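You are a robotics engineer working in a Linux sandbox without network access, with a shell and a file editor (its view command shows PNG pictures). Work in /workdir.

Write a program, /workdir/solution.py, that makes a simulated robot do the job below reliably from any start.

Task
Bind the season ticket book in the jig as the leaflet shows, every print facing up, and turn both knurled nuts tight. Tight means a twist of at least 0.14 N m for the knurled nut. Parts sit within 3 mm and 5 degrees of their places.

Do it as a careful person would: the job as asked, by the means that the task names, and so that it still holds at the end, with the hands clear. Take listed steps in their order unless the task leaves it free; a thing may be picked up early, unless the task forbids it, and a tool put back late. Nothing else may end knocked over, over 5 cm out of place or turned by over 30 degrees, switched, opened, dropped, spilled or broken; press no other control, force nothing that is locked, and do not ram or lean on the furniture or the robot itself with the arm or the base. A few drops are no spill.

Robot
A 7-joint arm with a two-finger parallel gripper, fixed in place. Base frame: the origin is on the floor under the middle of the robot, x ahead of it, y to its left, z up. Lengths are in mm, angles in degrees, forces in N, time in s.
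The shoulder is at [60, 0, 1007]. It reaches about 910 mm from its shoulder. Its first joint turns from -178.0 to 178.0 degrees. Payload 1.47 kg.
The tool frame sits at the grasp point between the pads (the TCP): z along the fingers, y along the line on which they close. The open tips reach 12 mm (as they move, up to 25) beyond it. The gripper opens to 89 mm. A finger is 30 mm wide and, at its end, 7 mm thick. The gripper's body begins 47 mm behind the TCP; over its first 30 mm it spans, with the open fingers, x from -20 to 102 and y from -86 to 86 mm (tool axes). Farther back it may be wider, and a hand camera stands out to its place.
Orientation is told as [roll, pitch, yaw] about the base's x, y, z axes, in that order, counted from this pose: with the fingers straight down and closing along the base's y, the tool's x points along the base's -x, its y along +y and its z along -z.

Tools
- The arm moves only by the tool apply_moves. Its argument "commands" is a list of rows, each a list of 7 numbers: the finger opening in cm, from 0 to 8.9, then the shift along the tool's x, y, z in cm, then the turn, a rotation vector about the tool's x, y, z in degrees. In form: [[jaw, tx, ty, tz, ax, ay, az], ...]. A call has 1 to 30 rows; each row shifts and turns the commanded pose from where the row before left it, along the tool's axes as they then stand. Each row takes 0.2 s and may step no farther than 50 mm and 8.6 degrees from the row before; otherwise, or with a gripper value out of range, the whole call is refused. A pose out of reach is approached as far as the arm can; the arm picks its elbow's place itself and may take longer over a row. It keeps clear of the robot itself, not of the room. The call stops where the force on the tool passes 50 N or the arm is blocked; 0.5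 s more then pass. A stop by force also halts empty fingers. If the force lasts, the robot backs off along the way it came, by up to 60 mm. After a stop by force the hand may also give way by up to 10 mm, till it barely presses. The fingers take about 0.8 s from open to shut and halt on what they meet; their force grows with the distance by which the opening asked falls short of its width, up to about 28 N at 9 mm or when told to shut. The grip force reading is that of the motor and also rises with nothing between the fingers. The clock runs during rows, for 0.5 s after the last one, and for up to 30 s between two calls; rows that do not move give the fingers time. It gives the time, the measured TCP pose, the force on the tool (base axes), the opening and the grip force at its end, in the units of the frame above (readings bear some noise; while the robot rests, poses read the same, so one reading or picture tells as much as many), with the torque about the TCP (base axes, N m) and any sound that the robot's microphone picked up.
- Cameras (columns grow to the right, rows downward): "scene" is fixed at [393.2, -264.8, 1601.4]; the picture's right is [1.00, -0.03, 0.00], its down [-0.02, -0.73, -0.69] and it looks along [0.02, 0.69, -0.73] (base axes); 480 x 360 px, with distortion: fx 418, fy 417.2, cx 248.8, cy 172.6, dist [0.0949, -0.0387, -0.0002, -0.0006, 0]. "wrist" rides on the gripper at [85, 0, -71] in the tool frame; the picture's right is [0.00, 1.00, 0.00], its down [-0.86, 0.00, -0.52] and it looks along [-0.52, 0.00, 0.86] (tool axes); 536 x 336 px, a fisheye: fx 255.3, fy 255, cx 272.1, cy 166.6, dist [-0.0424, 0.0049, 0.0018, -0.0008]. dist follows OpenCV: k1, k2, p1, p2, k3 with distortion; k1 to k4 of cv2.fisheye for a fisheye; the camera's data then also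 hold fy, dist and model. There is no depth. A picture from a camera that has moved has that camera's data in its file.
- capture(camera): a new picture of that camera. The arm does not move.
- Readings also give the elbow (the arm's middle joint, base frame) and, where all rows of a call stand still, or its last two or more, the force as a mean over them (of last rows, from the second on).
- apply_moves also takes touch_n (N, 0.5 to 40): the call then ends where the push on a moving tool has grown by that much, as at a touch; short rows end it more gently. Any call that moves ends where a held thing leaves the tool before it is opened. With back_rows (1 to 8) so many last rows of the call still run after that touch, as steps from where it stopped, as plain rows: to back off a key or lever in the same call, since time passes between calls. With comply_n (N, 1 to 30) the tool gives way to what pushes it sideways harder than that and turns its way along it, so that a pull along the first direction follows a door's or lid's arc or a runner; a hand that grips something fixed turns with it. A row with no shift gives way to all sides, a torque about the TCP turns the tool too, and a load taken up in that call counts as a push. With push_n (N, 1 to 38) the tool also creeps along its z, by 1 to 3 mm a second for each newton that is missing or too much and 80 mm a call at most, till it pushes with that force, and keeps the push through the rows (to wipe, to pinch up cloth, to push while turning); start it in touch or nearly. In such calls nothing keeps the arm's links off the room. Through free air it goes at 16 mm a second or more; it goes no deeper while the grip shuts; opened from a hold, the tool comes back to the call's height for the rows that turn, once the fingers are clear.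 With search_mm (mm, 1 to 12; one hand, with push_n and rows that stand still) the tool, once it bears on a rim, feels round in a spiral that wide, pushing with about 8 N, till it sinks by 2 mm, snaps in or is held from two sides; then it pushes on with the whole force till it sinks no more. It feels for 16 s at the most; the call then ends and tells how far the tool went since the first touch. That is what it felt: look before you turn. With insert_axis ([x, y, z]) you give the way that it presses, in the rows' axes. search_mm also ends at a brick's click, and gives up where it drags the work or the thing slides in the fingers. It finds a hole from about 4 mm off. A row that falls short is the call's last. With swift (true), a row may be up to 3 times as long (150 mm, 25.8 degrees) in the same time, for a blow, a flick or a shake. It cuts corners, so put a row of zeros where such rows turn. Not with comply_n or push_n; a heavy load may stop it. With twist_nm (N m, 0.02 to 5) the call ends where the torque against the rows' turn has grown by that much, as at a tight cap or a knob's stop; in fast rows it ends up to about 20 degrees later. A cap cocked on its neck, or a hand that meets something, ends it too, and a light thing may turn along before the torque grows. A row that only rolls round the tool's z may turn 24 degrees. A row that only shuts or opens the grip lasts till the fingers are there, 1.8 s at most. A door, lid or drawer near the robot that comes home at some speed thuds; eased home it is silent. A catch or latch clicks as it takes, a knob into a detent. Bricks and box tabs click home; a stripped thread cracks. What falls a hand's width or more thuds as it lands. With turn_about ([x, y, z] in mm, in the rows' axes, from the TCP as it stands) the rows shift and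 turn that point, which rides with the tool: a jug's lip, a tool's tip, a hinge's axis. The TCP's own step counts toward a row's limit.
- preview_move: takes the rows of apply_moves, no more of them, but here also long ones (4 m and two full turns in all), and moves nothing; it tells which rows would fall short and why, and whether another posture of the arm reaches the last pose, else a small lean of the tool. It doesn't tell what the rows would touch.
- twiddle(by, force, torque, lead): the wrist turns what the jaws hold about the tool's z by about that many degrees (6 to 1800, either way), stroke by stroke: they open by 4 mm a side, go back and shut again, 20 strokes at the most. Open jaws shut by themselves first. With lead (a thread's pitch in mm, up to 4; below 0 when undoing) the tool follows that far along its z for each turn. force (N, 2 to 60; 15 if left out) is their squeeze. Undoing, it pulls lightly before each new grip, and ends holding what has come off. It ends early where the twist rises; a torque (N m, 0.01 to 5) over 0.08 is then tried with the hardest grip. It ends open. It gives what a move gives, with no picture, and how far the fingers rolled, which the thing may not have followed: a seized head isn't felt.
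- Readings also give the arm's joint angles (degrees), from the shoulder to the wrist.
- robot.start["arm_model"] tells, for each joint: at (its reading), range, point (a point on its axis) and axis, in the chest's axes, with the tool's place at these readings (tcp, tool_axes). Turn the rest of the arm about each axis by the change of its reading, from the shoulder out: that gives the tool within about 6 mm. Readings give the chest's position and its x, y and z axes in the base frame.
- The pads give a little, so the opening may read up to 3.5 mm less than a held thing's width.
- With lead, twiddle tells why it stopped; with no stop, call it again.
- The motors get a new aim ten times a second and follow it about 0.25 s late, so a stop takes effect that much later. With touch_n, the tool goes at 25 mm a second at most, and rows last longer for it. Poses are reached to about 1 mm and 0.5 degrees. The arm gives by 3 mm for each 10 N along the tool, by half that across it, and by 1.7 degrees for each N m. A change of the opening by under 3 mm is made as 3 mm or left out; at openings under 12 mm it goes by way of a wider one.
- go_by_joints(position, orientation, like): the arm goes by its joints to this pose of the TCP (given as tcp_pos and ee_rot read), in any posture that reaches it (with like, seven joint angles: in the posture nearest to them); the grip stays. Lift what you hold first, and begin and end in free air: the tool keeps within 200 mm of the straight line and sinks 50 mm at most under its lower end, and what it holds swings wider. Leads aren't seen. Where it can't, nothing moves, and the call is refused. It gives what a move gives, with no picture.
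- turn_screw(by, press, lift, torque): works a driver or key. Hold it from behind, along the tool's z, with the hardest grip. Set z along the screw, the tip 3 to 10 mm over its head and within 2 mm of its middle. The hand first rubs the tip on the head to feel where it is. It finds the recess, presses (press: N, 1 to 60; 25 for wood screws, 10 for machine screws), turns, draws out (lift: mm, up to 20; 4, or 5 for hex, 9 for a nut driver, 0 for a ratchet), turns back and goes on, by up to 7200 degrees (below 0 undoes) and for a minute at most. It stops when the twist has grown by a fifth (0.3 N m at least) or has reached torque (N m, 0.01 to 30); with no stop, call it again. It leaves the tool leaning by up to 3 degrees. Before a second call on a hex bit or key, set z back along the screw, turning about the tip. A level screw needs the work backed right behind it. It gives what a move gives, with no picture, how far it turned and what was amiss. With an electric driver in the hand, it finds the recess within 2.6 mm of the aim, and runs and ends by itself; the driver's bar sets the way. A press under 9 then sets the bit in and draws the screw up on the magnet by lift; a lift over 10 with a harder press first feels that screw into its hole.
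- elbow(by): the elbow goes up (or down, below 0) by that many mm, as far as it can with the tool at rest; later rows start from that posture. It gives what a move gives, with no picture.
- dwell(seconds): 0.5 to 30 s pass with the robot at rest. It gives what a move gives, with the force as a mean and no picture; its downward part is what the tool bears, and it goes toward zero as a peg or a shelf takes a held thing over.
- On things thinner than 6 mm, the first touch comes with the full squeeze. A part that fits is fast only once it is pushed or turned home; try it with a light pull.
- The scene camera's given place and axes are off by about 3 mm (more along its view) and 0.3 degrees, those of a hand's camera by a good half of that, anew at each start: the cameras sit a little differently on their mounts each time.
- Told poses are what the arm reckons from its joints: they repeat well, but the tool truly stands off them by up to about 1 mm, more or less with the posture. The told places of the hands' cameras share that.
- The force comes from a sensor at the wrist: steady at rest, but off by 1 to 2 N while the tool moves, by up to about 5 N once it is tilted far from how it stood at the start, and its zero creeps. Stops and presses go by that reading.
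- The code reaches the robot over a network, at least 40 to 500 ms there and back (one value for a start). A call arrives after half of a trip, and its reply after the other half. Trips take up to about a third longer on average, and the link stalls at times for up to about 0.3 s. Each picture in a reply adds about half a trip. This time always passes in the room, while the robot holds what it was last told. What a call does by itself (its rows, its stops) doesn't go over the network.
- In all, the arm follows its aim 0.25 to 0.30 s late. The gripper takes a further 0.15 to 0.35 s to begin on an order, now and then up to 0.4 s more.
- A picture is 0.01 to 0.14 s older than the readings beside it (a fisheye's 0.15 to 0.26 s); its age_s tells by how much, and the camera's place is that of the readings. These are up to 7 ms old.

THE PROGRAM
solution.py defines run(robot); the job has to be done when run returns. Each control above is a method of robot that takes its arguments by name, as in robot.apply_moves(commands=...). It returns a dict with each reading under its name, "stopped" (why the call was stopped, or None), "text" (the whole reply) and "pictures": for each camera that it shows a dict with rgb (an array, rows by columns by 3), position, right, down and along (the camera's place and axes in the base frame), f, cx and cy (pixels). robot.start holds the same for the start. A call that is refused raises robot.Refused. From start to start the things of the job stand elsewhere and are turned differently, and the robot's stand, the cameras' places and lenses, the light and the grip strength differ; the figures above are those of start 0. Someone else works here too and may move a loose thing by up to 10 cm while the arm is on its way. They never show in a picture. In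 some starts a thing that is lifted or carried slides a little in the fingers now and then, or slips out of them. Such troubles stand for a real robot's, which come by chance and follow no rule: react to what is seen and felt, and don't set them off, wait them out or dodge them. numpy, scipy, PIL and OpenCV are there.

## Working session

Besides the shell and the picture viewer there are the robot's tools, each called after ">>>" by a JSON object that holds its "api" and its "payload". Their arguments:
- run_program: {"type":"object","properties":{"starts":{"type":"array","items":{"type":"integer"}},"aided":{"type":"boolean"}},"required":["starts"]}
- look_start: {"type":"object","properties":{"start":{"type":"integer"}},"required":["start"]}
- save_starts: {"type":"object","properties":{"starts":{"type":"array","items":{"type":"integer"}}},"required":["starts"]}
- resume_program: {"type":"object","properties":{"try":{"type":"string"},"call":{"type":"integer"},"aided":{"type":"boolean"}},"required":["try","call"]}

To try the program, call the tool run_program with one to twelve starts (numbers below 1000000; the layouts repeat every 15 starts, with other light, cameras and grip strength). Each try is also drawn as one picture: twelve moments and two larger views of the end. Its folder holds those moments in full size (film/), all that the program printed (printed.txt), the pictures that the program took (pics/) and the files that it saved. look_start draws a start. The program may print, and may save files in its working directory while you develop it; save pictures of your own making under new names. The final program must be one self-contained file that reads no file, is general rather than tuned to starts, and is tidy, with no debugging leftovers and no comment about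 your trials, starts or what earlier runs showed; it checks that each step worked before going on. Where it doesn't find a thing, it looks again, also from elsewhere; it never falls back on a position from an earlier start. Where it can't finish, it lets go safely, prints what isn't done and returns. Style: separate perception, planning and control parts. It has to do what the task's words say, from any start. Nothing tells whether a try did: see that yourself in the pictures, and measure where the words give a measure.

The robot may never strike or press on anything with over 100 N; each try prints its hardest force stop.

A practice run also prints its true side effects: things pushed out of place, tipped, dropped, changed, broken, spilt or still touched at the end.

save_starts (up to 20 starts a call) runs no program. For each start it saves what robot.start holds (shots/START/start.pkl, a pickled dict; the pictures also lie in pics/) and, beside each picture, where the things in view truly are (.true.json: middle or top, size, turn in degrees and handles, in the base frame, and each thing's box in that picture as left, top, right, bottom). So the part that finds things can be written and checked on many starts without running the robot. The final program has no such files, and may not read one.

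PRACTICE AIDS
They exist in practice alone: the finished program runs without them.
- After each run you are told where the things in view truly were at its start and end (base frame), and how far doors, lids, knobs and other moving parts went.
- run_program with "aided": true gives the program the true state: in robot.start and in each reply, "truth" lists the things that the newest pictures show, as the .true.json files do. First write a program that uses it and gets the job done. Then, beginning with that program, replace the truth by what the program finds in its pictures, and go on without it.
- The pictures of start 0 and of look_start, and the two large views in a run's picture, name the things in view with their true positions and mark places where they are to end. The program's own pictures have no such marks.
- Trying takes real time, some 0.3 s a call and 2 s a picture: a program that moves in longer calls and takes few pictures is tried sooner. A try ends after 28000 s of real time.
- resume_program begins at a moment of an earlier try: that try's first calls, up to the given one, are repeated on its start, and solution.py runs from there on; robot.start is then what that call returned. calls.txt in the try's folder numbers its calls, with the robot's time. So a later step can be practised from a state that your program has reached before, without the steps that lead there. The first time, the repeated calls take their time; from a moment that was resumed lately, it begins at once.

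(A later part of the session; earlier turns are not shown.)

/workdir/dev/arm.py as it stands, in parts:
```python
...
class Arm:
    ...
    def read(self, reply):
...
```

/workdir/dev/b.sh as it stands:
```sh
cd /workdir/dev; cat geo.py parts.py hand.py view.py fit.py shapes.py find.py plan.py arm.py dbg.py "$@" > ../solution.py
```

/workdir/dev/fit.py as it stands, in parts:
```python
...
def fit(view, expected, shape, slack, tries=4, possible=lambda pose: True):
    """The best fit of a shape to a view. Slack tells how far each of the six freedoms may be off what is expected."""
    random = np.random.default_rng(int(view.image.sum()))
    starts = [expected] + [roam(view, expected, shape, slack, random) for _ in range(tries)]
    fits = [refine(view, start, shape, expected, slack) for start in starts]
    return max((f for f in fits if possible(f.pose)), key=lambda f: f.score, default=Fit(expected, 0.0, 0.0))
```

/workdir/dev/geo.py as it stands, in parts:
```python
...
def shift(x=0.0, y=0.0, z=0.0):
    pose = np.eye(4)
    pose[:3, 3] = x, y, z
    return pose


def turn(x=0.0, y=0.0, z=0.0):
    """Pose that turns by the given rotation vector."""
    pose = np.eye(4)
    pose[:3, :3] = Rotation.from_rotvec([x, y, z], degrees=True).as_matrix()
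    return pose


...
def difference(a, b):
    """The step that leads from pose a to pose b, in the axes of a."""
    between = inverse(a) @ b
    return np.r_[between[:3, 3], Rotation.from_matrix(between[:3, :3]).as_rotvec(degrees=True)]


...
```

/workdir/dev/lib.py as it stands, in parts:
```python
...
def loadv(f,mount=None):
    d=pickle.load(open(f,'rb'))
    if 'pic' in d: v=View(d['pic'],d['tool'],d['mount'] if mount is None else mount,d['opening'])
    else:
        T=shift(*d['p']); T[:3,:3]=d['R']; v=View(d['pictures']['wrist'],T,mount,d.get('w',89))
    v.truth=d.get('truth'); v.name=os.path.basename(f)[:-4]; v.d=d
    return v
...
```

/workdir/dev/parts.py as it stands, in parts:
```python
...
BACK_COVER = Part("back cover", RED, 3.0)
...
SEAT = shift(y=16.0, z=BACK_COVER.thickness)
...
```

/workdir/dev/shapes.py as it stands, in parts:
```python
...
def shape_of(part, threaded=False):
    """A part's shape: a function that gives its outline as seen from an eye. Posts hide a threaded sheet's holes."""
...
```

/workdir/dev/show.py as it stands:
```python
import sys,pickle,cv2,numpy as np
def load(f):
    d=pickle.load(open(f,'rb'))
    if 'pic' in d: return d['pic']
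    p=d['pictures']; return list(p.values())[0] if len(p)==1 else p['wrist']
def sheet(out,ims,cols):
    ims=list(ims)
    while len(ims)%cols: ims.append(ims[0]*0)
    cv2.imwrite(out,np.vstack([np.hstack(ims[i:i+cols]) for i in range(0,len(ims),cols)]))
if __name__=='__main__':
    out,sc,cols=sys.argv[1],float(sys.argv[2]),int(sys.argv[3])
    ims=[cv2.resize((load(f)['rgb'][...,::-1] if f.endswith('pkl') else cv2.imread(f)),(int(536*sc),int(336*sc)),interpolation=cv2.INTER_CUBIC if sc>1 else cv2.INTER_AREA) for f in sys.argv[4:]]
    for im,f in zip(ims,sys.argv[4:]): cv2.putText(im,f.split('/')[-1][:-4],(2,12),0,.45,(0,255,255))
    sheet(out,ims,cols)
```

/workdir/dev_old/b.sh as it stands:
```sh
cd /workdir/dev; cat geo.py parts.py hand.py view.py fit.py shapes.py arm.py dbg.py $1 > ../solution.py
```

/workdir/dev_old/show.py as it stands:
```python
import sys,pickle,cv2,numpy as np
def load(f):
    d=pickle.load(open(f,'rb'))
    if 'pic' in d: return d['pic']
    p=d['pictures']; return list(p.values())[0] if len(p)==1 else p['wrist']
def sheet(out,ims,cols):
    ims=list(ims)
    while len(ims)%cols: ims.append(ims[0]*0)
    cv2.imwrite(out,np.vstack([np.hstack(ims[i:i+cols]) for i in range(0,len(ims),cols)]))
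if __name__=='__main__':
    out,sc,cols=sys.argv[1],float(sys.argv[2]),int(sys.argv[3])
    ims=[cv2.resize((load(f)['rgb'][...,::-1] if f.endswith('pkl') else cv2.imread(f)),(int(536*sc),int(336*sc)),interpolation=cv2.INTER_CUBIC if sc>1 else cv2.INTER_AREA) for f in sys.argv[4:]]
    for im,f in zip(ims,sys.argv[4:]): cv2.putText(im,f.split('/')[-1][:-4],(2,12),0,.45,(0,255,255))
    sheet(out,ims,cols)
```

```bash
cd /workdir; grep -v "lead" runs/040*/log.txt | sed -E 's/ J \[[^]]*\]//' | cut -c1-150 | head -80
```

```text
[17 p7 355s]   measure [ 0.5   0.03  0.56 -0.62  0.   -0.14] 0.94 1.68 mis 0.36
[22 p7 361s]   first short 4.12 z 763.8 F [-0.3, -0.2, 0.6] w 63.5 row 5: touch
[23 p7 364s]   grip z 766.1 F [-1.1, -0.8, 3.9] w 52.1 
[25 p8 365s]   held [ 0.15  0.34 -0.14 -0.35 -0.06  0.06] 0.78 moved 0.0
[27 p8 371s]   put aside [-0.33 -0.03 -0.37 -0.06  0.39 -0.11] z 781.3 F [0.2, 0.3, -0.3] w 52.1 row 7: touch
[30 p9 375s]   measure [ 0.03 -0.09 -0.5  -0.02 -0.1  -0.34] 0.79 1.43 mis 0.34
[36 p9 384s]   grip z 770.9 F [0.0, 0.4, -0.8] w 52.1 
[39 p10 388s]   held [-0.8   0.08 -0.41 -0.45 -0.04  0.17] 0.88 moved 0.01
[39 p10 388s]   posts [-0.53 -0.05 -0.08  0.   -0.    0.04] 0.6
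[44 p10 396s]   lower: room 1.12 below tips 31.35 z 796.7 F [-0.1, 0.2, -0.8] w 52.1 row 11: touch
[49 p10 406s]   bed -0.2 z 799.9 F [-1.6, -2.1, 6.3] w 0.0 
[49 p10 406s] STEP put on the black divider None
[51 p11 413s]   measure [ 0.37 -0.21  0.27  0.51  0.09  0.08] 0.88 1.7 mis 0.35
[57 p11 422s]   grip z 773.1 F [0.5, 0.0, -0.6] w 52.1 
[59 p12 424s]   held [ 0.46 -0.33  0.66 -0.33  0.3  -0.04] 0.9 moved -0.02
[61 p12 431s]   put aside [0.98 2.46 0.11 0.07 0.09 0.19] z 772.9 F [0.2, 0.2, -0.5] w 52.1 row 7: touch
[64 p13 435s]   measure [0.59 2.05 0.38 0.27 0.15 0.12] 0.96 1.78 mis 0.58
[68 p13 442s]   grip z 772.5 F [0.2, 0.4, -0.8] w 52.1 
[71 p13 448s] DROP ('pink', 0, 0, 0, 4)
[71 p13 448s] TROUBLE dropped z 833.1 F [0.2, 0.4, -0.8] w 61.9 
[87 p19 472s]    TRUTH pink ticket pad [-0.33  0.91 46.  ] yaw 0.94 tilt 51
[89 p20 484s]   measure [-4.48 -3.95 -8.53 -2.84  1.31 -0.89] 0.95 1.56 mis 0.52
[91 p21 487s]   measure [-0.16  0.09 -0.02  0.02  0.02 -0.02] 0.98 1.61 mis 0.53
[93 p22 497s]   measure [-4.54 -3.79 -8.48 -2.8   1.34 -0.97] 0.97 1.58 mis 0.53
[95 p23 501s]   measure [-0.11 -0.22 -0.11  0.08 -0.04  0.15] 0.96 1.58 mis 0.53
[99 p23 511s]   drag from [ 0.93 -0.17  3.91] z 844.0 F [-0.7, -0.9, 4.5] w 0.0 
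[102 p23 525s]   drag to [-58.35  -0.5   71.73] z 776.1 F [-0.2, -0.8, 5.3] w 0.0 
[117 p29 548s]    TRUTH pink ticket pad [-0.33 -1.92 46.  ] yaw -0.06 tilt 50
[119 p30 560s]   measure [-3.48 -1.67 -4.56 -0.74  0.47 -0.29] 0.95 1.56 mis 0.54
[123 p30 570s]   drag from [ 0.86 -0.75  3.91] z 843.2 F [-0.8, -0.8, 4.2] w 0.0 
[126 p30 584s]   drag to [-59.29  -1.11  82.31] z 765.6 F [0.2, 0.3, -0.8] w 0.0 
[141 p36 607s]    TRUTH pink ticket pad [-0.34 -3.33 45.  ] yaw -0.06 tilt 48
[143 p37 619s]   measure [ 0.49  1.38  1.89 -0.12 -0.49  0.25] 0.93 1.55 mis 0.57
[147 p37 630s]   drag from [1.64 0.45 4.37] z 842.2 F [-0.8, -0.7, 3.9] w 0.0 
[150 p37 644s]   drag to [-59.5    0.12  78.31] z 768.4 F [0.2, 0.6, -0.7] w 0.0 
[165 p43 666s]    TRUTH pink ticket pad [-0.34 -3.33 45.  ] yaw -0.06 tilt 47
[167 p44 678s]   measure [ 2.78  1.93  6.37 -0.77 -1.22  0.41] 0.93 1.57 mis 0.59
[171 p44 689s]   drag from [0.99 0.47 3.81] z 841.7 F [-1.3, -1.2, 4.5] w 0.0 
[174 p44 703s]   drag to [-60.19   0.53  77.09] z 769.3 F [0.1, 0.4, -0.9] w 0.0 
[175 p44 705s] TROUBLE the pink ticket pad does not come clear z 854.9 F [0.1, 0.3, -0.9] w 0.0 
[191 p50 729s]    TRUTH pink ticket pad [-0.34 -4.74 45.  ] yaw -0.06 tilt 46
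[193 p51 741s]   measure [ 0.41  0.96  1.94 -1.02 -0.75  0.65] 0.97 1.59 mis 0.6
[195 p52 750s]   measure [ 0.83  0.85  1.69 -1.05 -0.73  0.66] 0.95 1.57 mis 0.6
[199 p52 760s]   drag from [ 0.84 -0.08  4.18] z 840.9 F [-1.6, -0.7, 4.2] w 0.0 
[202 p52 774s]   drag to [-60.5    0.25  57.63] z 788.6 F [-0.3, 0.0, -0.2] w 0.0 
[217 p58 797s]    TRUTH pink ticket pad [ -1.05 -12.52  28.  ] yaw -0.06 tilt 8
[219 p59 810s]   measure [ 0.59 -1.15  3.56 -7.97 -3.99 -0.63] 0.93 1.62 mis 0.53
[221 p60 813s]   measure [-0.15  0.41 -0.13 -0.15  0.13  0.09] 0.9 1.59 mis 0.56
[224 p60 818s]   first short 3.2 z 797.0 F [-0.2, -0.4, 0.2] w 63.8 row 5: touch
[225 p60 820s]   grip z 799.2 F [-1.2, -1.3, 3.9] w 52.1 
[228 p61 824s]   held [-0.38  2.08  0.36  0.22 -0.17 -0.03] 0.93 moved 0.05
[228 p61 824s]   posts [ 2.38  1.54  0.15 -0.    0.   -0.76] 0.6
[233 p61 830s]   lower: room 31.02 below tips 4.62 z 828.6 F [-0.5, -0.5, -0.3] w 52.1 row 5: touch
[234 p61 837s]   feel: room 7.52 [-0.6   1.09] z 805.1 F [-0.5, -0.3, 0.4] w 52.1 row 2: it sank and bears again, or is held from two sides
[235 p61 838s]   lower: room 7.52 below tips 28.06 z 805.1 F [-0.4, -0.2, 0.5] w 52.1 row 2: touch
[236 p61 856s]   feel: room 7.32 [-0.54  3.26] z 804.9 F [0.8, -0.3, 2.4] w 52.1 
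[238 p62 857s]   held [ 0.01  0.03 -0.04 -0.07 -0.14 -0.05] 0.9 moved 0.0
[238 p62 857s]   posts [ 2.64  1.95  0.21 -0.    0.   -0.97] 0.4
[243 p62 865s]   lower: room 8.42 below tips 27.28 z 806.0 F [-0.1, -0.3, -0.4] w 52.1 row 10: touch
[244 p62 882s]   feel: room 7.32 [0.11 0.05] z 804.9 F [0.1, -0.3, 3.5] w 52.1 
[245 p62 883s]   lower: room 7.52 below tips 28.1 z 805.1 F [-0.1, -0.2, 1.7] w 52.1 row 3: touch
[246 p62 900s]   feel: room 7.62 [-0.45  1.33] z 805.2 F [0.2, -2.1, 3.5] w 52.1 
[248 p63 902s]   held [ 0.16  0.01 -0.09 -0.02  0.06  0.  ] 0.83 moved 0.05
[248 p63 902s]   posts [ 1.93  3.41  0.28 -0.    0.   -1.71] 0.3
[253 p63 909s]   lower: room 8.72 below tips 27.05 z 806.3 F [0.3, -0.8, 0.5] w 52.1 row 11: touch
[254 p63 926s]   feel: room 7.62 [ 1.79 -0.25] z 805.2 F [-0.8, 0.7, 3.1] w 52.1 
[255 p63 928s]   lower: room 7.82 below tips 27.92 z 805.4 F [-0.1, -0.1, 1.8] w 52.1 row 3: touch
[256 p63 944s]   feel: room 7.12 [0.07 1.46] z 804.7 F [0.0, -0.4, 3.1] w 52.1 
[256 p63 944s] TROUBLE the pink ticket pad does not go over the posts z 804.7 F [0.0, -0.4, 3.1] w 52.1 
[258 p63 950s]   put aside [ 0.56  3.5   0.22 -0.62 -0.09  0.94] z 777.3 F [-0.2, -0.3, 0.2] w 52.1 row 7: touch
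[274 p69 974s]    TRUTH pink ticket pad [200.44 -47.38   6.  ] yaw 0.94 tilt 0
[276 p70 986s]   measure [ 0.27 -1.04  1.51  0.02  0.29  0.06] 0.94 1.76 mis 0.58
[278 p71 995s]   measure [ 0.46 -1.16  1.58 -0.05  0.11  0.03] 0.94 1.76 mis 0.58
[284 p71 1004s]   grip z 771.6 F [0.1, -0.2, -0.5] w 52.1 
[287 p72 1008s]   held [ 0.04  0.15 -0.01 -0.07  0.01 -0.06] 0.93 moved 0.0
[287 p72 1008s]   posts [-0.28  2.8   0.15 -0.    0.   -1.41] 0.4
[292 p72 1015s]   lower: room 8.72 below tips 21.74 z 806.3 F [-0.4, -0.3, 0.2] w 52.1 row 9: touch
[293 p72 1033s]   feel: room 7.72 [-0.09  3.28] z 805.3 F [-0.6, -1.3, 3.7] w 52.1 
[294 p72 1034s]   lower: room 7.82 below tips 22.51 z 805.4 F [-0.5, 0.1, 1.3] w 52.1 row 3: touch
[295 p72 1051s]   feel: room 7.92 [-0.76  4.61] z 805.5 F [-0.4, -1.2, 3.6] w 52.1 
```

```bash
cd /workdir/dev; sh b.sh job.py
```

```text
(no output)
```

>>> {"api": "run_program", "payload": {"starts": [76,80]}}

```text
start 76: the program ran to its end; ended at 1868 s after 732 calls; force stops 0; side effects: none; picture: runs/041_start76/film.png
truly, at the start (base frame, mm): back cover middle [228.0, 526.0, 785.0], turned -36.0 degrees; green ticket pad middle [530.0, 242.0, 758.0], turned -46.0 degrees; orange ticket pad middle [40.0, 555.0, 758.0], turned -36.0 degrees; blue ticket pad middle [710.0, 179.0, 758.0], turned -46.0 degrees; black divider middle [582.0, 56.0, 756.0], turned -46.0 degrees; pink ticket pad middle [141.0, 696.0, 758.0], turned -36.0 degrees; yellow ticket pad middle [467.0, 181.0, 758.0], turned -46.0 degrees; purple ticket pad middle [178.0, 455.0, 758.0], turned -36.0 degrees; white divider middle [88.0, 622.0, 756.0], turned -36.0 degrees; front cover middle [647.0, 119.0, 756.0], turned -46.0 degrees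; binding strap middle [279.0, 597.0, 756.0], turned -36.0 degrees; knurled nut middle [337.0, 297.0, 745.0], turned 147.0 degrees; knurled nut middle [313.0, 333.0, 745.0], turned -130.0 degrees; ribbed board middle [589.0, 180.0, 747.0], turned -46.0 degrees; box leaflet middle [715.0, 397.0, 873.0], turned 135.0 degrees
truly, at the end (base frame, mm): back cover middle [388.0, 405.0, 785.0], turned -45.0 degrees; green ticket pad middle [387.0, 406.0, 763.0], turned -45.0 degrees; orange ticket pad middle [387.0, 406.0, 769.0], turned -45.0 degrees; blue ticket pad middle [387.0, 406.0, 774.0], turned -45.0 degrees; black divider middle [385.0, 403.0, 778.0], turned -45.0 degrees; pink ticket pad middle [387.0, 405.0, 782.0], turned -45.0 degrees; yellow ticket pad middle [388.0, 406.0, 788.0], turned -45.0 degrees; purple ticket pad middle [388.0, 405.0, 794.0], turned -45.0 degrees; white divider middle [385.0, 403.0, 798.0], turned -45.0 degrees; front cover middle [388.0, 405.0, 800.0], turned -45.0 degrees; binding strap middle [399.0, 416.0, 803.0], turned -45.0 degrees; knurled nut middle [369.0, 447.0, 818.0], turned -80.0 degrees; knurled nut middle [313.0, 333.0, 745.0], turned -130.0 degrees; box leaflet middle [715.0, 397.0, 873.0], turned 135.0 degrees; ticket book leaflet middle [386.0, 731.0, 873.0], turned -43.0 degrees; ribbed board middle [589.0, 180.0, 747.0], turned -46.0 degrees
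truly, parts that move: teal box right side turns from 90 (shut) to 0 (open) degrees: 0 at the start, 0 to 0 on the way, 0 at the end; teal box right lid wing turns from 90 (shut) to 0 (open) degrees: 0 at the start, 0 to 0 on the way, 0 at the end; teal box right back ear turns from 90 (shut) to 0 (open) degrees: 0 at the start, 0 to 0 on the way, 0 at the end
[34 p10 63s] TROUBLE the back cover does not lie in the jig
[70 p19 129s] TROUBLE the back cover does not lie in the jig
[110 p30 215s] TROUBLE the back cover does not lie in the jig
[145 p39 278s] TROUBLE the back cover does not lie in the jig
[181 p48 355s] TROUBLE the back cover does not lie in the jig
[249 p60 487s] TROUBLE the orange ticket pad did not come up with the hand
[511 p86 1096s] TROUBLE the nut does not sit on the strap
[542 p86 1206s] TROUBLE the nut does not sit on the strap
[573 p86 1316s] TROUBLE the nut does not sit on the strap
[604 p86 1424s] TROUBLE the nut does not sit on the strap
[635 p86 1534s] TROUBLE the nut does not sit on the strap
[666 p86 1643s] TROUBLE the nut does not sit on the strap
[697 p86 1753s] TROUBLE the nut does not sit on the strap
[728 p86 1862s] TROUBLE the nut does not sit on the strap
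Stopped, because the nut does not sit on the strap. Not done: tighten the first nut, tighten the second nut.

start 80: the program ran to its end; ended at 997 s after 345 calls; force stops 0; side effects: none; picture: runs/041_start80/film.png
truly, at the start (base frame, mm): back cover middle [225.0, 527.0, 785.0], turned -74.0 degrees; green ticket pad middle [555.0, 272.0, 758.0], turned -45.0 degrees; orange ticket pad middle [48.0, 645.0, 758.0], turned -57.0 degrees; blue ticket pad middle [737.0, 214.0, 758.0], turned -45.0 degrees; black divider middle [611.0, 88.0, 756.0], turned -45.0 degrees; pink ticket pad middle [195.0, 738.0, 758.0], turned -57.0 degrees; yellow ticket pad middle [494.0, 211.0, 758.0], turned -45.0 degrees; purple ticket pad middle [139.0, 501.0, 758.0], turned -57.0 degrees; white divider middle [118.0, 690.0, 756.0], turned -57.0 degrees; front cover middle [675.0, 152.0, 756.0], turned -45.0 degrees; binding strap middle [286.0, 595.0, 756.0], turned -57.0 degrees; knurled nut middle [417.0, 178.0, 745.0], turned 68.0 degrees; knurled nut middle [486.0, 505.0, 745.0], turned -112.0 degrees; ribbed board middle [615.0, 212.0, 747.0], turned -45.0 degrees
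truly, at the end (base frame, mm): back cover middle [432.0, 431.0, 782.0], turned -45.0 degrees; green ticket pad middle [432.0, 431.0, 759.0], turned -45.0 degrees; orange ticket pad middle [431.0, 432.0, 765.0], turned -45.0 degrees; blue ticket pad middle [432.0, 432.0, 771.0], turned -45.0 degrees; black divider middle [429.0, 430.0, 775.0], turned -45.0 degrees; pink ticket pad middle [432.0, 432.0, 779.0], turned -46.0 degrees; yellow ticket pad middle [432.0, 432.0, 785.0], turned -45.0 degrees; purple ticket pad middle [432.0, 432.0, 791.0], turned -45.0 degrees; white divider middle [429.0, 429.0, 795.0], turned -45.0 degrees; front cover middle [431.0, 432.0, 797.0], turned -45.0 degrees; binding strap middle [444.0, 443.0, 800.0], turned 134.0 degrees; knurled nut middle [411.0, 475.0, 807.0], turned 21.0 degrees; knurled nut middle [475.0, 411.0, 807.0], turned 163.0 degrees; box leaflet middle [750.0, 432.0, 873.0], turned 135.0 degrees; ribbed board middle [615.0, 212.0, 747.0], turned -45.0 degrees; ticket book leaflet middle [421.0, 768.0, 873.0], turned -43.0 degrees
truly, parts that move: teal box right lid wing turns from 90 (shut) to 0 (open) degrees: 0 at the start, 0 to 0 on the way, 0 at the end; teal box right side turns from 90 (shut) to 0 (open) degrees: 0 at the start, 0 to 0 on the way, 0 at the end; teal box right back ear turns from 90 (shut) to 0 (open) degrees: 0 at the start, 0 to 0 on the way, 0 at the end; teal box right front ear turns from 90 (shut) to 0 (open) degrees: -0 at the start, -0 to -0 on the way, -0 at the end
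The book is bound and both nuts are tight.
```

```bash
cd /workdir; grep -v "lead" runs/041_start76/log.txt | sed -E 's/ J \[[^]]*\]//' | cut -c1-170 | sed -n 1,75p
```

```text
[15 p7 32s] jig [395.93 396.16 752.46] -45.22 0.98
[17 p8 38s]   measure [ 0.43 -0.38 -0.51 -0.75  0.51 -0.28] 0.91 1.56 mis 0.25
[23 p8 48s]   grip z 806.6 F [0.2, 0.3, 0.1] w 5.9 
[26 p9 52s]   held [-0.16  0.19  0.36 -0.65  0.57  0.34] 0.93 moved 0.0
[31 p9 59s]   cover at [-0.09 -0.13 -0.19 -0.31  0.03  0.16] z 803.5 F [0.1, 0.3, 0.4] w 5.9 row 10: touch
[34 p10 63s]   seated [-2.03 -0.13  5.9   0.28 -0.27  0.24] 0.68
[34 p10 63s] TROUBLE the back cover does not lie in the jig z 852.1 F [-0.1, 0.1, 0.2] w 18.2 
[52 p17 101s]   measure [ 2.71 -0.65 -0.86  0.47  0.34 -0.02] 0.77 1.48 mis 0.23
[58 p17 111s]   grip z 807.8 F [0.0, -0.3, 0.1] w 5.9 
[61 p18 114s]   held [ 2.85  2.05  4.34  1.14 -2.5   1.08] 0.85 moved 0.2
[66 p18 120s]   cover at [-0.11  2.06 11.37  0.31  0.01  0.03] z 808.7 F [0.5, 0.6, 0.3] w 5.9 row 3: touch
[67 p18 126s]   felt [ 0.38  3.44 11.59 -0.29 -0.08 -0.14] z 809.0 F [-0.1, -0.3, 0.8] w 5.9 row 2: it sank and bears again, or is held from two sides
[70 p19 129s]   seated [-3.6   0.25  4.76  0.47  1.81  0.04] 0.91
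[70 p19 129s] TROUBLE the back cover does not lie in the jig z 851.9 F [0.1, 0.0, 0.1] w 18.2 
[88 p26 168s]   measure [-11.55   1.73  13.45   0.08 -11.89   2.71] 0.85 1.42 mis 0.24
[90 p27 173s]   measure [ 10.12  -3.86 -17.79  -1.04  10.68  -2.73] 0.77 1.39 mis 0.23
[92 p28 176s]   measure [ 0.71  0.05 -0.55 -0.05 -0.23  0.35] 0.86 1.52 mis 0.23
[98 p28 186s]   grip z 803.7 F [0.0, -0.3, 0.0] w 5.9 
[101 p29 189s]   held [ 2.35  0.41  3.18 -0.55 -2.27  1.09] 0.89 moved 0.08
[106 p29 195s]   cover at [-0.46 -0.51 11.87 -0.17  0.26 -0.09] z 809.5 F [0.4, 0.3, 1.4] w 5.9 row 3: touch
[107 p29 212s]   felt [-0.59 -2.33 11.93 -0.07  0.46 -0.19] z 809.4 F [0.8, -0.4, 2.9] w 5.9 
[110 p30 215s]   seated [ 2.32  1.6   4.44  0.06  0.47 -9.25] 0.61
[110 p30 215s] TROUBLE the back cover does not lie in the jig z 851.0 F [0.0, 0.0, 0.3] w 18.2 
[128 p37 253s]   measure [ 2.6   0.1   2.87  0.12 -1.04  0.12] 0.82 1.42 mis 0.23
[134 p37 263s]   grip z 810.4 F [0.2, 0.0, 0.1] w 5.9 
[137 p38 267s]   held [-0.4  -0.53  0.59 -0.41  0.37 -0.29] 0.89 moved -0.06
[142 p38 274s]   cover at [ 0.23  0.49  0.09  0.33 -0.15  0.2 ] z 803.6 F [0.0, -0.2, 0.2] w 5.9 row 10: touch
[145 p39 278s]   seated [-2.01 -0.31  6.93  0.65  0.01 -0.03] 0.74
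[145 p39 278s] TROUBLE the back cover does not lie in the jig z 852.4 F [0.0, -0.1, -0.1] w 18.2 
[163 p46 315s]   measure [ 2.33 -1.13 -1.42 -0.02  0.24 -0.36] 0.82 1.49 mis 0.23
[169 p46 325s]   grip z 806.8 F [0.2, -0.2, 0.0] w 5.9 
[172 p47 328s]   held [-0.11 -0.26 -3.   -0.32  0.52  0.18] 0.96 moved 0.13
[177 p47 335s]   cover at [ 0.37  0.97  4.84 -0.01  0.05 -0.16] z 811.7 F [0.3, -0.1, -0.6] w 5.9 row 6: touch
[178 p47 352s]   felt [ 0.88  0.6  -0.13 -1.21 -0.05 -0.18] z 806.8 F [-0.6, 0.2, 0.7] w 5.9 row 2: it sank and bears again, or is held from two sides
[181 p48 355s]   seated [-0.86 -0.24  4.73  0.55  0.05  0.47] 0.82
[181 p48 355s] TROUBLE the back cover does not lie in the jig z 852.2 F [0.1, -0.1, -0.2] w 18.2 
[199 p55 394s]   measure [ 1.12 -0.34 -1.62 -0.21 -2.47 -0.4 ] 0.68 1.36 mis 0.23
[205 p55 404s]   grip z 808.1 F [0.3, 0.1, 0.3] w 5.9 
[208 p56 407s]   held [ 0.88 -0.84 -2.63 -0.38  0.84  0.13] 0.97 moved 0.06
[213 p56 415s]   cover at [ 0.64 -0.1  -0.3  -0.12 -0.18  0.06] z 807.9 F [1.0, -0.2, 1.4] w 5.9 
[216 p57 418s]   seated [-0.55  0.07  4.11  0.12 -0.39  0.51] 0.88
[220 p57 428s]   bed 0.4 z 780.6 F [-1.7, -2.5, 6.0] w 0.0 
[222 p58 434s]   measure [ 1.18  0.06  1.33 -0.07  0.02 -0.13] 0.98 1.82 mis 0.37
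[228 p58 444s]   grip z 772.3 F [0.4, 0.0, 0.2] w 52.1 
[231 p59 448s]   held [ 0.47 -0.09 -0.29 -0.03 -0.24 -0.4 ] 0.91 moved 0.0
[231 p59 448s]   posts [ 1.26  0.9   0.08 -0.    0.   -0.46] 0.8
[236 p59 457s]   lower: room 0.62 below tips 50.08 z 778.2 F [0.1, -0.3, 0.3] w 52.1 row 16: touch
[241 p59 469s]   bed -0.3 z 786.3 F [-1.6, -2.3, 6.3] w 0.0 
[243 p60 478s]   measure [-3.01  0.52  1.65 -2.66 -0.52 -0.59] 0.73 1.4 mis 0.2
[248 p60 485s]   first short 4.55 z 775.6 F [-0.1, -0.4, 1.0] w 63.7 row 5: touch
[249 p60 487s]   grip z 774.7 F [0.3, 0.0, 0.0] w 0.0 
[249 p60 487s] TROUBLE the orange ticket pad did not come up with the hand z 774.7 F [0.3, 0.0, 0.0] w 0.0 
[267 p67 526s]   measure [ 2.74  0.18  0.83 -0.03 -0.4  -0.1 ] 0.94 1.72 mis 0.06
[269 p68 536s]   measure [ 2.8   0.2   0.77  0.1  -0.45 -0.07] 0.94 1.72 mis 0.05
[275 p68 546s]   grip z 771.9 F [0.4, -0.1, 0.2] w 52.1 
[278 p69 551s]   held [ 0.17  0.18 -0.01 -0.31 -0.12 -0.16] 0.96 moved 0.0
[278 p69 551s]   posts [-0.3  -0.2   0.01 -0.    0.   -0.08] 0.9
[283 p69 558s]   lower: room 33.62 below tips 10.74 z 817.2 F [-0.7, -0.3, 1.0] w 52.1 row 6: touch
[284 p69 565s]   feel: room 0.52 [-0.79 -0.79] z 784.1 F [0.3, -0.2, 1.1] w 52.1 row 2: it sank and bears again, or is held from two sides
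[289 p69 581s]   bed -0.11 z 792.4 F [-1.0, -1.8, 6.1] w 0.0 
[291 p70 588s]   measure [ 1.25 -1.8   1.29  0.09  0.27 -0.09] 0.98 1.8 mis 0.06
[296 p70 596s]   grip z 773.3 F [0.3, -0.1, 0.2] w 52.1 
[299 p71 602s]   held [-0.28 -0.12 -0.35 -0.14 -0.16 -0.06] 0.89 moved 0.0
[299 p71 602s]   posts [-0.22 -0.51 -0.06  0.    0.    0.26] 0.8
[304 p71 609s]   lower: room 28.82 below tips 10.73 z 818.4 F [-0.3, -0.2, 0.5] w 52.1 row 6: touch
[305 p71 615s]   feel: room 0.12 [-0.53  0.05] z 789.7 F [0.1, -0.2, 1.2] w 52.1 row 2: it sank and bears again, or is held from two sides
[310 p71 626s]   bed -0.18 z 798.3 F [-1.2, -1.9, 6.4] w 0.0 
[312 p72 633s]   measure [ 0.38 -2.1   0.45 -0.    0.25 -0.23] 0.83 1.48 mis 0.29
[318 p72 643s]   grip z 772.4 F [0.2, 0.1, 0.3] w 52.1 
[321 p73 648s]   held [ 0.54  0.08 -0.93 -0.16 -0.31 -0.4 ] 0.86 moved 0.01
[321 p73 648s]   posts [ 0.06  0.42  0.    0.    0.   -0.2 ] 0.8
[326 p73 656s]   lower: room 0.32 below tips 33.14 z 795.9 F [0.1, -0.1, 1.1] w 52.1 row 11: touch
[331 p73 668s]   bed -0.12 z 800.3 F [-1.4, -2.2, 6.6] w 0.0 
[333 p74 674s]   measure [ 1.72 -0.79  0.99 -0.38 -0.06 -0.15] 1.0 1.85 mis 0.44
[339 p74 684s]   grip z 772.7 F [0.1, -0.3, 0.2] w 52.1 
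```

```bash
cd /workdir; grep -E "bed|twist|touch \[|felt|nut top" runs/041_start76/log.txt | sed -E 's/ J \[[^]]*\]//' | cut -c1-190 | sed -n 6,36p; echo; grep -E "seated|cover at|bed|twist|touch \[|felt|nut top" runs/041_start80/log.txt | sed -E 's/ J \[[^]]*\]//' | cut -c1-190
```

```text
[289 p69 581s]   bed -0.11 z 792.4 F [-1.0, -1.8, 6.1] w 0.0 
[310 p71 626s]   bed -0.18 z 798.3 F [-1.2, -1.9, 6.4] w 0.0 
[331 p73 668s]   bed -0.12 z 800.3 F [-1.4, -2.2, 6.6] w 0.0 
[352 p75 708s]   bed -0.39 z 806.0 F [-1.7, -2.6, 6.4] w 0.0 
[374 p77 750s]   bed 0.03 z 812.3 F [-1.3, -2.2, 6.1] w 0.0 
[395 p79 788s]   bed -0.48 z 817.8 F [-1.4, -2.0, 6.1] w 0.0 
[416 p81 826s]   bed -0.44 z 819.7 F [-1.7, -2.3, 6.4] w 0.0 
[437 p83 865s]   bed -0.5 z 822.5 F [-1.4, -2.2, 6.1] w 0.0 
[459 p85 904s]   bed -0.45 z 825.4 F [-1.4, -2.5, 6.4] w 0.0 
[476 p86 940s]   touch [ 0.49 -0.09  0.08 -0.1  -0.3   0.35] z 838.2 F [0.4, -0.3, -0.2] w 19.5 row 6: touch
[477 p86 951s]   felt [-0.31 -3.97  2.08 -1.4   0.19  0.95] z 836.2 F [0.6, 0.9, 0.0] w 19.5 row 2: it sank and bears again, or is held from two sides
[483 p86 958s]   touch [ 2.05 -0.24 -6.12  0.2  -0.2  -0.15] z 844.4 F [0.2, -0.2, 1.0] w 19.1 row 3: touch
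[484 p86 973s]   felt [ 3.8  -2.3  -2.82  0.   -0.4   0.25] z 841.1 F [1.3, 1.7, 0.3] w 19.1 row 2: it sank and bears again, or is held from two sides
[486 p86 993s]   twist [  0.35  -0.65  -9.8   -0.79  -0.63 179.85] z 840.0 F [0.4, 0.0, 0.2] w 29.7 
[488 p86 1006s]   twist [  -0.36   -0.51   -1.1    -0.32    0.27 -169.55] 8.0 2 z 831.3 F [0.1, 0.1, 0.2] w 29.0 the twist at the wrist rose to the torque asked for
[492 p86 1018s]   nut top 22.88 z 848.6 F [-0.9, -2.0, 5.8] w 0.0 
[496 p86 1025s]   bed 3.58 z 829.3 F [-1.2, -2.3, 6.1] w 0.0 
[501 p86 1048s]   bed 3.58 z 829.3 F [-1.3, -2.4, 6.6] w 0.0 
[506 p86 1072s]   bed 3.88 z 829.6 F [-0.9, -1.9, 6.0] w 0.0 
[511 p86 1096s]   bed 3.58 z 829.3 F [-1.0, -2.0, 6.0] w 0.0 
[519 p86 1120s]   twist [-0.15 -1.   -1.3   0.03 -0.3  11.95] 7.0 2 z 831.5 F [0.1, 0.0, 0.4] w 29.7 the twist at the wrist rose to the torque asked for
[523 p86 1127s]   nut top 22.68 z 848.4 F [-0.3, -0.3, 5.4] w 0.0 
[527 p86 1134s]   bed 3.58 z 829.3 F [-0.9, -1.7, 6.0] w 0.0 
[532 p86 1158s]   bed 3.58 z 829.3 F [-1.3, -2.4, 5.8] w 0.0 
[537 p86 1182s]   bed 3.48 z 829.2 F [-1.1, -1.2, 7.0] w 0.0 
[542 p86 1206s]   bed 3.48 z 829.2 F [-1.1, -2.2, 6.3] w 0.0 
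[550 p86 1230s]   twist [-0.64 -1.21 -1.1   0.23 -0.28 12.55] 7.0 2 z 831.3 F [0.2, 0.1, 0.4] w 30.4 the twist at the wrist rose to the torque asked for
[554 p86 1237s]   nut top 22.58 z 848.3 F [0.6, -0.9, 6.4] w 0.0 
[558 p86 1244s]   bed 3.38 z 829.1 F [-0.9, -1.9, 5.7] w 0.0 
[563 p86 1268s]   bed 3.58 z 829.3 F [-1.0, -2.1, 6.0] w 0.0 
[568 p86 1292s]   bed 3.68 z 829.4 F [-1.0, -2.3, 6.1] w 0.0 

[31 p9 56s]   cover at [ 0.   -0.83 11.99  0.12  0.02 -0.03] z 808.8 F [-0.7, 0.2, 1.7] w 6.1 row 3: touch
[32 p9 63s]   felt [ 0.54  0.7   5.56  0.92 -0.16  1.87] z 802.5 F [0.8, -0.5, 1.0] w 6.1 row 2: it sank and bears again, or is held from two sides
[35 p10 66s]   seated [-0.56 -0.31  1.36  0.26 -0.99  0.26] 0.85
[39 p10 76s]   bed -0.1 z 780.1 F [-1.9, -2.5, 7.1] w 0.0 
[60 p12 116s]   bed -0.1 z 786.0 F [-1.9, -3.1, 7.0] w 0.0 
[81 p14 158s]   bed -0.17 z 791.9 F [-1.4, -2.3, 5.5] w 0.0 
[102 p16 198s]   bed 0.08 z 798.1 F [-1.6, -2.7, 6.9] w 0.0 
[123 p18 241s]   bed -0.04 z 800.0 F [-1.6, -1.8, 5.9] w 0.0 
[157 p22 301s]   bed -0.43 z 805.6 F [-1.3, -2.0, 7.0] w 0.0 
[176 p24 354s]   bed -0.0 z 811.9 F [-0.7, -1.3, 6.5] w 0.0 
[198 p26 409s]   bed -0.3 z 817.6 F [-1.7, -1.9, 6.2] w 0.0 
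[219 p28 447s]   bed -0.41 z 819.4 F [-1.5, -1.5, 6.3] w 0.0 
[242 p31 499s]   bed -0.49 z 822.2 F [-1.6, -1.9, 5.8] w 0.0 
[265 p33 544s]   bed -0.54 z 825.0 F [-1.5, -1.5, 5.9] w 0.0 
[302 p43 623s]   touch [ 0.02 -0.42  4.05 -0.2  -0.2  -0.36] z 834.0 F [0.1, 0.1, -1.4] w 19.5 row 8: touch
[304 p43 644s]   twist [   0.37   -1.06   -2.4    -0.31   -0.31 -179.86] z 832.6 F [0.2, 0.4, 0.1] w 30.7 
[306 p43 695s]   twist [  -0.35   -1.62    1.2    -1.25    0.15 -179.46] 720.0 6 z 829.0 F [0.1, 0.3, 0.0] w 29.6 
[308 p43 747s]   twist [  -0.12   -0.27    1.7     0.47    0.16 -179.76] 720.0 6 z 828.5 F [0.0, 0.2, 0.0] w 29.6 
[310 p43 785s]   twist [ -0.26  -0.41   0.7   -0.36   0.43 132.93] 347.0 5 z 829.5 F [-0.1, 0.1, -0.1] w 29.6 the twist at the wrist rose to the torque asked for
[314 p43 795s]   nut top 11.52 z 836.9 F [-1.5, -2.0, 5.5] w 0.0 
[329 p44 820s]   touch [ 0.   -0.31  4.59  0.3  -0.2   0.24] z 833.9 F [0.2, 0.5, 0.3] w 19.5 row 9: touch
[331 p44 841s]   twist [   0.14   -0.31   -2.8    -0.      0.31 -179.86] z 833.0 F [0.2, 0.3, -0.1] w 29.6 
[333 p44 893s]   twist [  -0.78   -0.23    2.5     0.94   -0.78 -179.46] 720.0 6 z 827.7 F [0.2, 0.1, 0.1] w 29.6 
[335 p44 944s]   twist [  -0.28   -0.45    2.5    -1.1     0.15 -179.26] 720.0 6 z 827.7 F [0.0, 0.2, 0.0] w 29.6 
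[337 p44 980s]   twist [ -0.92  -0.09   1.2    0.29   0.04 140.84] 373.0 5 z 829.0 F [0.0, 0.3, 0.1] w 29.6 the twist at the wrist rose to the torque asked for
[341 p44 991s]   nut top 11.32 z 836.7 F [-1.6, -1.3, 5.5] w 0.0 
```

```bash
cd /workdir; grep -n "threaded" runs/0{1,2,3}*/solution.py | grep -v "def shape_of\|if not threaded\|Posts hide" | cut -c1-200 | tail -8; grep -h -E "touch \[|felt|nut at|book \[" runs/02[5-9]*/log.txt runs/030*/log.txt | sed -E 's/ J \[[^]]*\]//' | cut -c1-150 | tail -24; grep -c . runs/041_start80/log.txt; sed -n '/502s\|p33/,$p' runs/041_start80/log.txt | sed -E 's/ J \[[^]]*\]//' | cut -c1-150 | head -24
```

```text
[503 p68 1422s]   touch [-0.03 -0.44  4.3   0.4   0.    0.43] z 834.4 F [0.2, 1.1, 0.1] w 20.1 row 9: touch
[504 p68 1439s]   felt [-1.02 -1.25  4.3   0.   -0.2   0.93] z 834.4 F [-1.2, 0.2, 5.2] w 20.1 
[508 p68 1446s]   touch [ 0.27  0.36  4.2   0.1   0.1  -0.07] z 834.5 F [0.4, 0.9, 0.1] w 20.1 row 9: touch
[509 p68 1463s]   felt [ 0.17 -0.94  4.5  -0.2   0.    0.33] z 834.2 F [1.0, -0.1, 2.9] w 20.1 
[547 p76 1536s]   touch [-0.13  0.16  5.    0.2   0.2   0.23] z 833.7 F [0.5, 0.8, 0.2] w 19.5 row 9: touch
[548 p76 1554s]   felt [-0.73 -1.04  5.2   0.1   0.3   0.63] z 833.5 F [-0.2, 0.0, 4.6] w 19.5 
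[554 p76 1562s]   touch [ 0.27  0.36  5.3  -0.1  -0.1   0.03] z 833.4 F [0.5, 1.0, 0.0] w 19.5 row 9: touch
[555 p76 1580s]   felt [-0.52 -1.14  5.4  -0.3  -0.1   0.13] z 833.3 F [1.0, 0.0, 2.8] w 19.5 
[561 p76 1588s]   touch [-0.83 -0.14  5.5   0.5   0.2   0.03] z 833.2 F [0.4, 1.2, 0.3] w 19.5 row 9: touch
[562 p76 1606s]   felt [-0.24  2.96  5.5   0.5   0.21  1.43] z 833.2 F [-1.0, 2.9, 3.3] w 19.5 
[32 p9 82s]   felt [ 1.45  2.57  0.24  0.17  0.29 -2.33] z 803.8 F [-2.7, 3.6, 2.3] w 6.1 
[286 p41 652s]   touch [ 0.23  0.3  -0.3   0.1   0.2  -0.21] z 839.0 F [0.1, -1.0, 0.2] w 19.7 row 6: touch
[287 p41 661s]   felt [-1.32  0.02  3.2  -0.2   0.4   0.09] z 835.5 F [-0.2, -0.9, 0.6] w 19.7 row 2: it sank and bears again, or is held from two sid
[317 p43 872s]   touch [-0.49  0.15  3.2  -0.3   0.2   0.29] z 835.5 F [0.3, -1.0, 0.3] w 19.7 row 8: touch
[318 p43 890s]   felt [-0.35 -0.13  3.7  -1.    0.3  -0.51] z 835.0 F [-0.1, -1.2, 3.5] w 19.0 
[324 p43 898s]   touch [-0.49 -0.13 -5.7  -0.1   0.4  -0.01] z 844.4 F [0.0, -1.1, 0.3] w 19.0 row 2: touch
[325 p43 908s]   felt [-3.8   1.94 -2.4   0.8  -0.   -0.31] z 841.1 F [0.2, -1.6, 0.6] w 19.0 row 2: it sank and bears again, or is held from two side
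[267 p39 583s]   felt [ 0.65 -1.86 67.7 ] z 822.7 F [0.6, -1.2, 3.4] w 0.0 
[312 p43 673s]   touch [ 1.21  0.19  0.3  -0.    0.1   0.31] z 838.4 F [0.0, -0.3, 0.4] w 19.2 row 6: touch
[313 p43 683s]   felt [-0.42  0.41  4.1   0.6  -0.4   0.41] z 834.6 F [-0.9, -0.5, 0.3] w 19.2 row 2: it sank and bears again, or is held from two sid
[343 p45 900s]   touch [-0.15 -0.35  1.5   0.3   0.3   0.11] z 837.2 F [-0.1, -0.7, -0.6] w 19.2 row 7: touch
[344 p45 917s]   felt [-1.07 -0.84  5.1  -1.1   0.6   0.11] z 833.6 F [-3.2, 2.9, 3.7] w 19.2 
[350 p45 926s]   touch [-0.86 -0.21 -1.2   0.1   0.    0.21] z 839.9 F [0.4, -0.9, -0.2] w 19.2 row 6: touch
[351 p45 932s]   felt [ 0.98 -0.07  4.7   0.2  -0.5  -0.09] z 834.0 F [0.2, -0.4, 0.1] w 19.2 row 2: it sank and bears again, or is held from two side
110
[255 p33 528s]   held [-0.64  0.15  0.94  0.07  0.42 -0.15] 0.69 moved -0.02
[255 p33 528s]   posts [ 0.57  0.63  0.04 -0.   -0.   -0.32] 0.7
[260 p33 534s]   lower: room 0.0 below tips 6.15 z 823.2 F [-0.3, 0.4, 0.8] w 17.9 row 5: touch
[265 p33 544s]   bed -0.54 z 825.0 F [-1.5, -1.5, 5.9] w 0.0 
[265 p33 544s] knurled nut lead [484.14 504.91 750.98] -44.08 0.06 [1.04 0.88 1.47]
[267 p34 554s]   measure [  2.24 -43.88  15.63  -0.     0.01  -0.  ] 0.42 0.53 mis 0.73
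[267 p34 554s] knurled nut lead [307.39 560.11 750.9 ] -44.03 0.11 [0.71 0.83 1.46]
[269 p35 557s]   measure [ 1.98 -2.29 15.4  -0.07  0.12 -0.  ] 0.39 0.72 mis 0.84
[269 p35 557s] knurled nut lead [264.82 628.11 766.01] -44.08 0.06 [0.68 0.75 1.3 ]
[272 p36 569s]   measure [ 3.92 -9.66 -0.05  0.07  0.02  0.  ] 0.43 0.78 mis 0.41
[287 p42 595s] knurled nut lead [415.1  178.27 750.99] -66.23 0.04 [1.06 0.71 1.29]
[289 p43 604s]   measure [ 1.17  0.52 -0.24 -0.07  0.09 -0.  ] 0.93 1.55 mis 0.32
[295 p43 612s]   grip z 766.3 F [0.0, 0.3, 0.4] w 19.5 
[302 p43 623s]   touch [ 0.02 -0.42  4.05 -0.2  -0.2  -0.36] z 834.0 F [0.1, 0.1, -1.4] w 19.5 row 8: touch
[304 p43 644s]   twist [   0.37   -1.06   -2.4    -0.31   -0.31 -179.86] z 832.6 F [0.2, 0.4, 0.1] w 30.7 
[306 p43 695s]   twist [  -0.35   -1.62    1.2    -1.25    0.15 -179.46] 720.0 6 z 829.0 F [0.1, 0.3, 0.0] w 29.6 
[308 p43 747s]   twist [  -0.12   -0.27    1.7     0.47    0.16 -179.76] 720.0 6 z 828.5 F [0.0, 0.2, 0.0] w 29.6 
[310 p43 785s]   twist [ -0.26  -0.41   0.7   -0.36   0.43 132.93] 347.0 5 z 829.5 F [-0.1, 0.1, -0.1] w 29.6 the twist at the wrist rose to the torqu
[314 p43 795s]   nut top 11.52 z 836.9 F [-1.5, -2.0, 5.5] w 0.0 
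[314 p43 795s] knurled nut lead [455.53 559.64 750.99] -33.93 0.03 [1.05 0.75 1.37]
[316 p44 801s]   measure [ 1.61  0.72 -0.28 -0.03 -0.04 -0.  ] 0.75 1.36 mis 0.17
[322 p44 809s]   grip z 766.7 F [0.2, 0.6, 0.3] w 19.5 
[329 p44 820s]   touch [ 0.   -0.31  4.59  0.3  -0.2   0.24] z 833.9 F [0.2, 0.5, 0.3] w 19.5 row 9: touch
[331 p44 841s]   twist [   0.14   -0.31   -2.8    -0.      0.31 -179.86] z 833.0 F [0.2, 0.3, -0.1] w 29.6 grep: runs/02[5-9]*/log.txt: No such file or directory
```

```bash
cd /workdir; ls runs/041_start76/*.pkl | sed -n '10p;57p;60p;85p;86p'; python3 dev/show.py v/a.png 1.4 2 runs/041_start76/010_*.pkl runs/041_start76/060_*.pkl runs/041_start76/087_*.pkl runs/041_start80/045_*.pkl
```

```text
runs/041_start76/010_jig.pkl
runs/041_start76/057_jig.pkl
runs/041_start76/060_orange.pkl
runs/041_start76/085_binding.pkl
runs/041_start76/086_knurled.pkl
```

View /workdir/v/a.png

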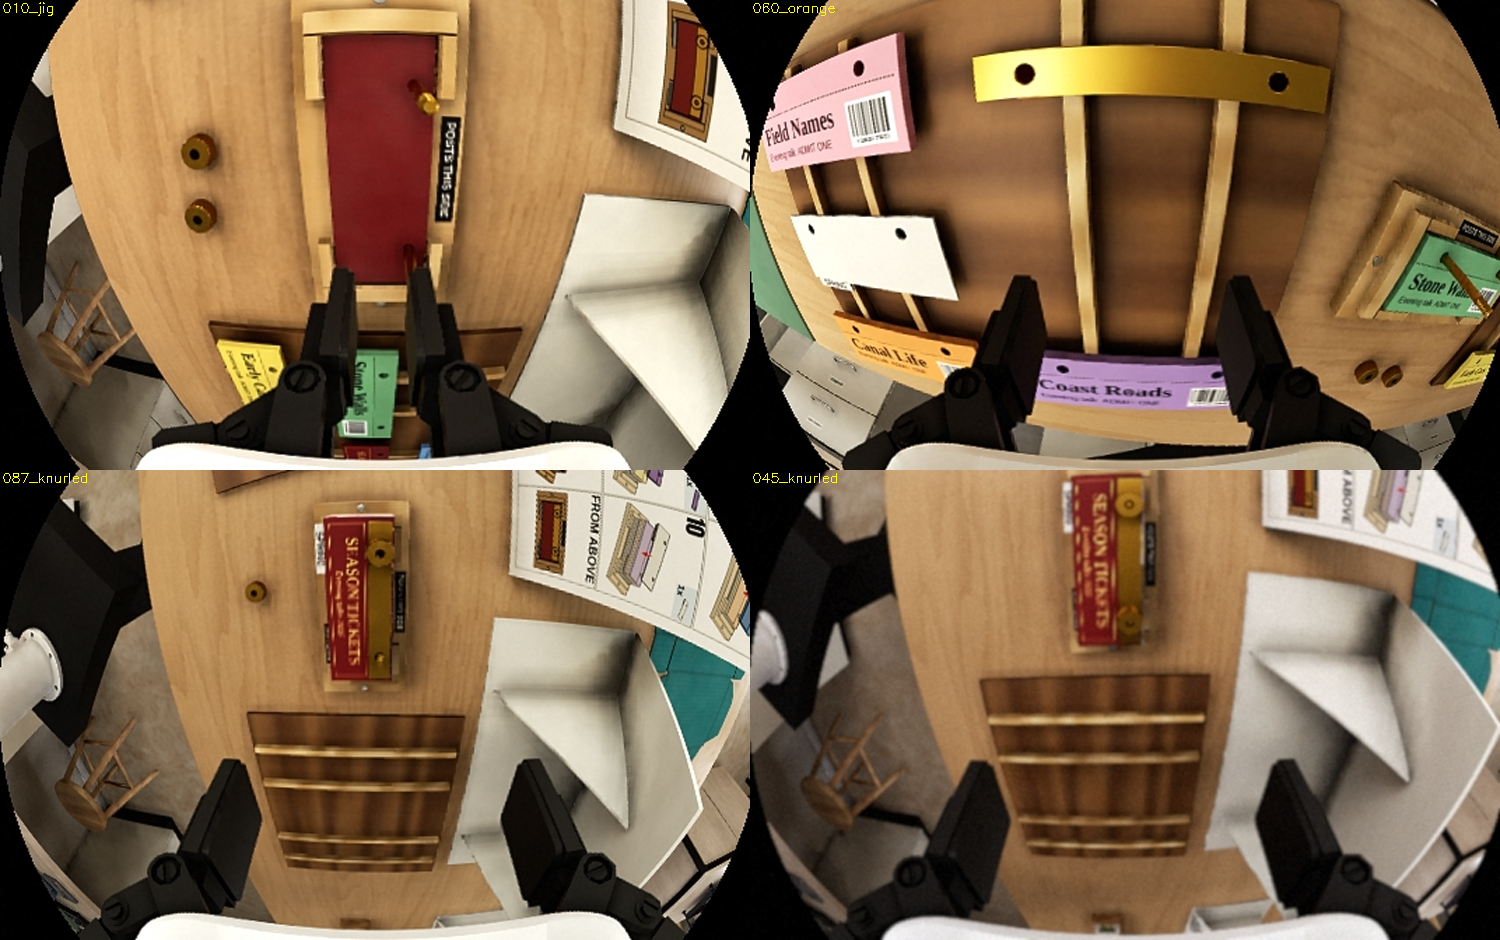

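```bash
cd /workdir/dev; grep "orange.*lead" ../runs/041_start76/log.txt | cut -c1-120; cat > t36.py <<'EOF'
from lib import *
import glob,re
def say(*a): pass
for r in sorted(glob.glob('/workdir/runs/0[34]*')):
    try: L=open(r+'/log.txt').read()
    except: continue
    m=re.search(r'jig \[ *([-\d.]+) +([-\d.]+) +([-\d.]+) *\] ([-\d.]+)',L)
    if not m: continue
    x,y,z,h=map(float,m.groups()); seat=shift(x,y,752)@turn(z=h)@SEAT
    for n in re.findall(r'p(\d+) \d+s\] +seated',L):
        v=loadv(glob.glob(f'{r}/{int(n):03d}_*.pkl')[0])
        out=f'{r[-10:]} {n:>3}'
        for sh,sl in ((shape_of(BACK_COVER),[1.5,1.5,1.0,.3,.3,1.5]),(shape_of(BACK_COVER),[1.5,1.5,.05,.01,.01,1.5])):
            f=fit(v,seat,sh,np.array(sl)); d=difference(seat,f.pose); out+=f' | {d[[0,1,2,5]]} {f.support:.2f} {f.score:.2f}'
        print(out)
EOF
python3 t36.py
```

```text
[241 p59 469s] orange ticket pad lead [231.75 537.93 757.77] 54.63 2.85 [0.58 0.94 1.56]
[265 p66 513s] orange ticket pad lead [ 36.1  557.85 760.67] -35.92 0.37 [0.67 0.9  1.71]
[267 p67 526s] orange ticket pad lead [ 36.1  557.85 760.67] -35.92 0.37 [0.67 0.9  1.71]
030_start0  11 | [-0.8   0.11 -0.44  0.65] 0.88 1.58 | [-0.67  0.21 -0.    0.36] 0.76 1.46
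030_start2  10 | [ 0.02 -0.24 -1.57  0.55] 0.94 1.60 | [ 0.29 -0.02 -0.01 -0.04] 0.76 1.44
030_start3  10 | [-0.    0.04  1.23 -0.27] 0.94 1.64 | [ 0.14  0.15  0.01 -0.26] 0.78 1.48
030_start9  10 | [-0.26  0.58 -0.64  0.09] 0.94 1.58 | [-0.24  0.6  -0.01  0.19] 0.82 1.46
31_start16  26 | [-0.35  0.24  3.13  0.02] 0.82 1.48 | [-0.48 -0.02  0.01  0.65] 0.85 1.53
32_start20  10 | [ 0.05  0.36 -0.71 -0.07] 0.88 1.55 | [ 0.03  0.39 -0.   -0.01] 0.88 1.55
33_start11  10 | [ 0.7   0.29 -1.02 -0.13] 0.94 1.65 | [ 0.63  0.38 -0.01 -0.02] 0.85 1.58
34_start11  10 | [ 0.04  0.18 -0.07  0.88] 0.91 1.65 | [0.01 0.24 0.01 0.88] 0.82 1.56
36_start19  10 | [-0.22 -0.19 -0.68  0.18] 0.94 1.61 | [-0.13 -0.09 -0.01  0.06] 0.88 1.56
41_start76  10 | [-2.03 -0.14  5.9   0.24] 0.68 1.33 | [-1.85 -0.49 -0.    0.38] 0.71 1.40
41_start76  19 | [-3.6   0.24  4.74  0.05] 0.91 1.47 | [-3.57  0.14  0.    0.26] 0.69 1.27
41_start76  30 | [ 1.92  1.66  4.34 -9.17] 0.55 0.89 | [ 4.75  1.71  0.01 -7.25] 0.38 0.73
41_start76  39 | [-2.   -0.32  6.93 -0.03] 0.74 1.32 | [-1.84 -0.02  0.01  0.51] 0.79 1.47
41_start76  48 | [-0.86 -0.24  4.71  0.48] 0.82 1.51 | [-0.55 -0.21  0.    0.61] 0.76 1.48
41_start76  57 | [-0.53  0.06  4.08  0.51] 0.88 1.56 | [-0.18  0.02  0.01  0.48] 0.85 1.56
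41_start80  10 | [-0.56 -0.31  1.34  0.25] 0.85 1.51 | [-0.58 -0.24 -0.    0.03] 0.76 1.44
```

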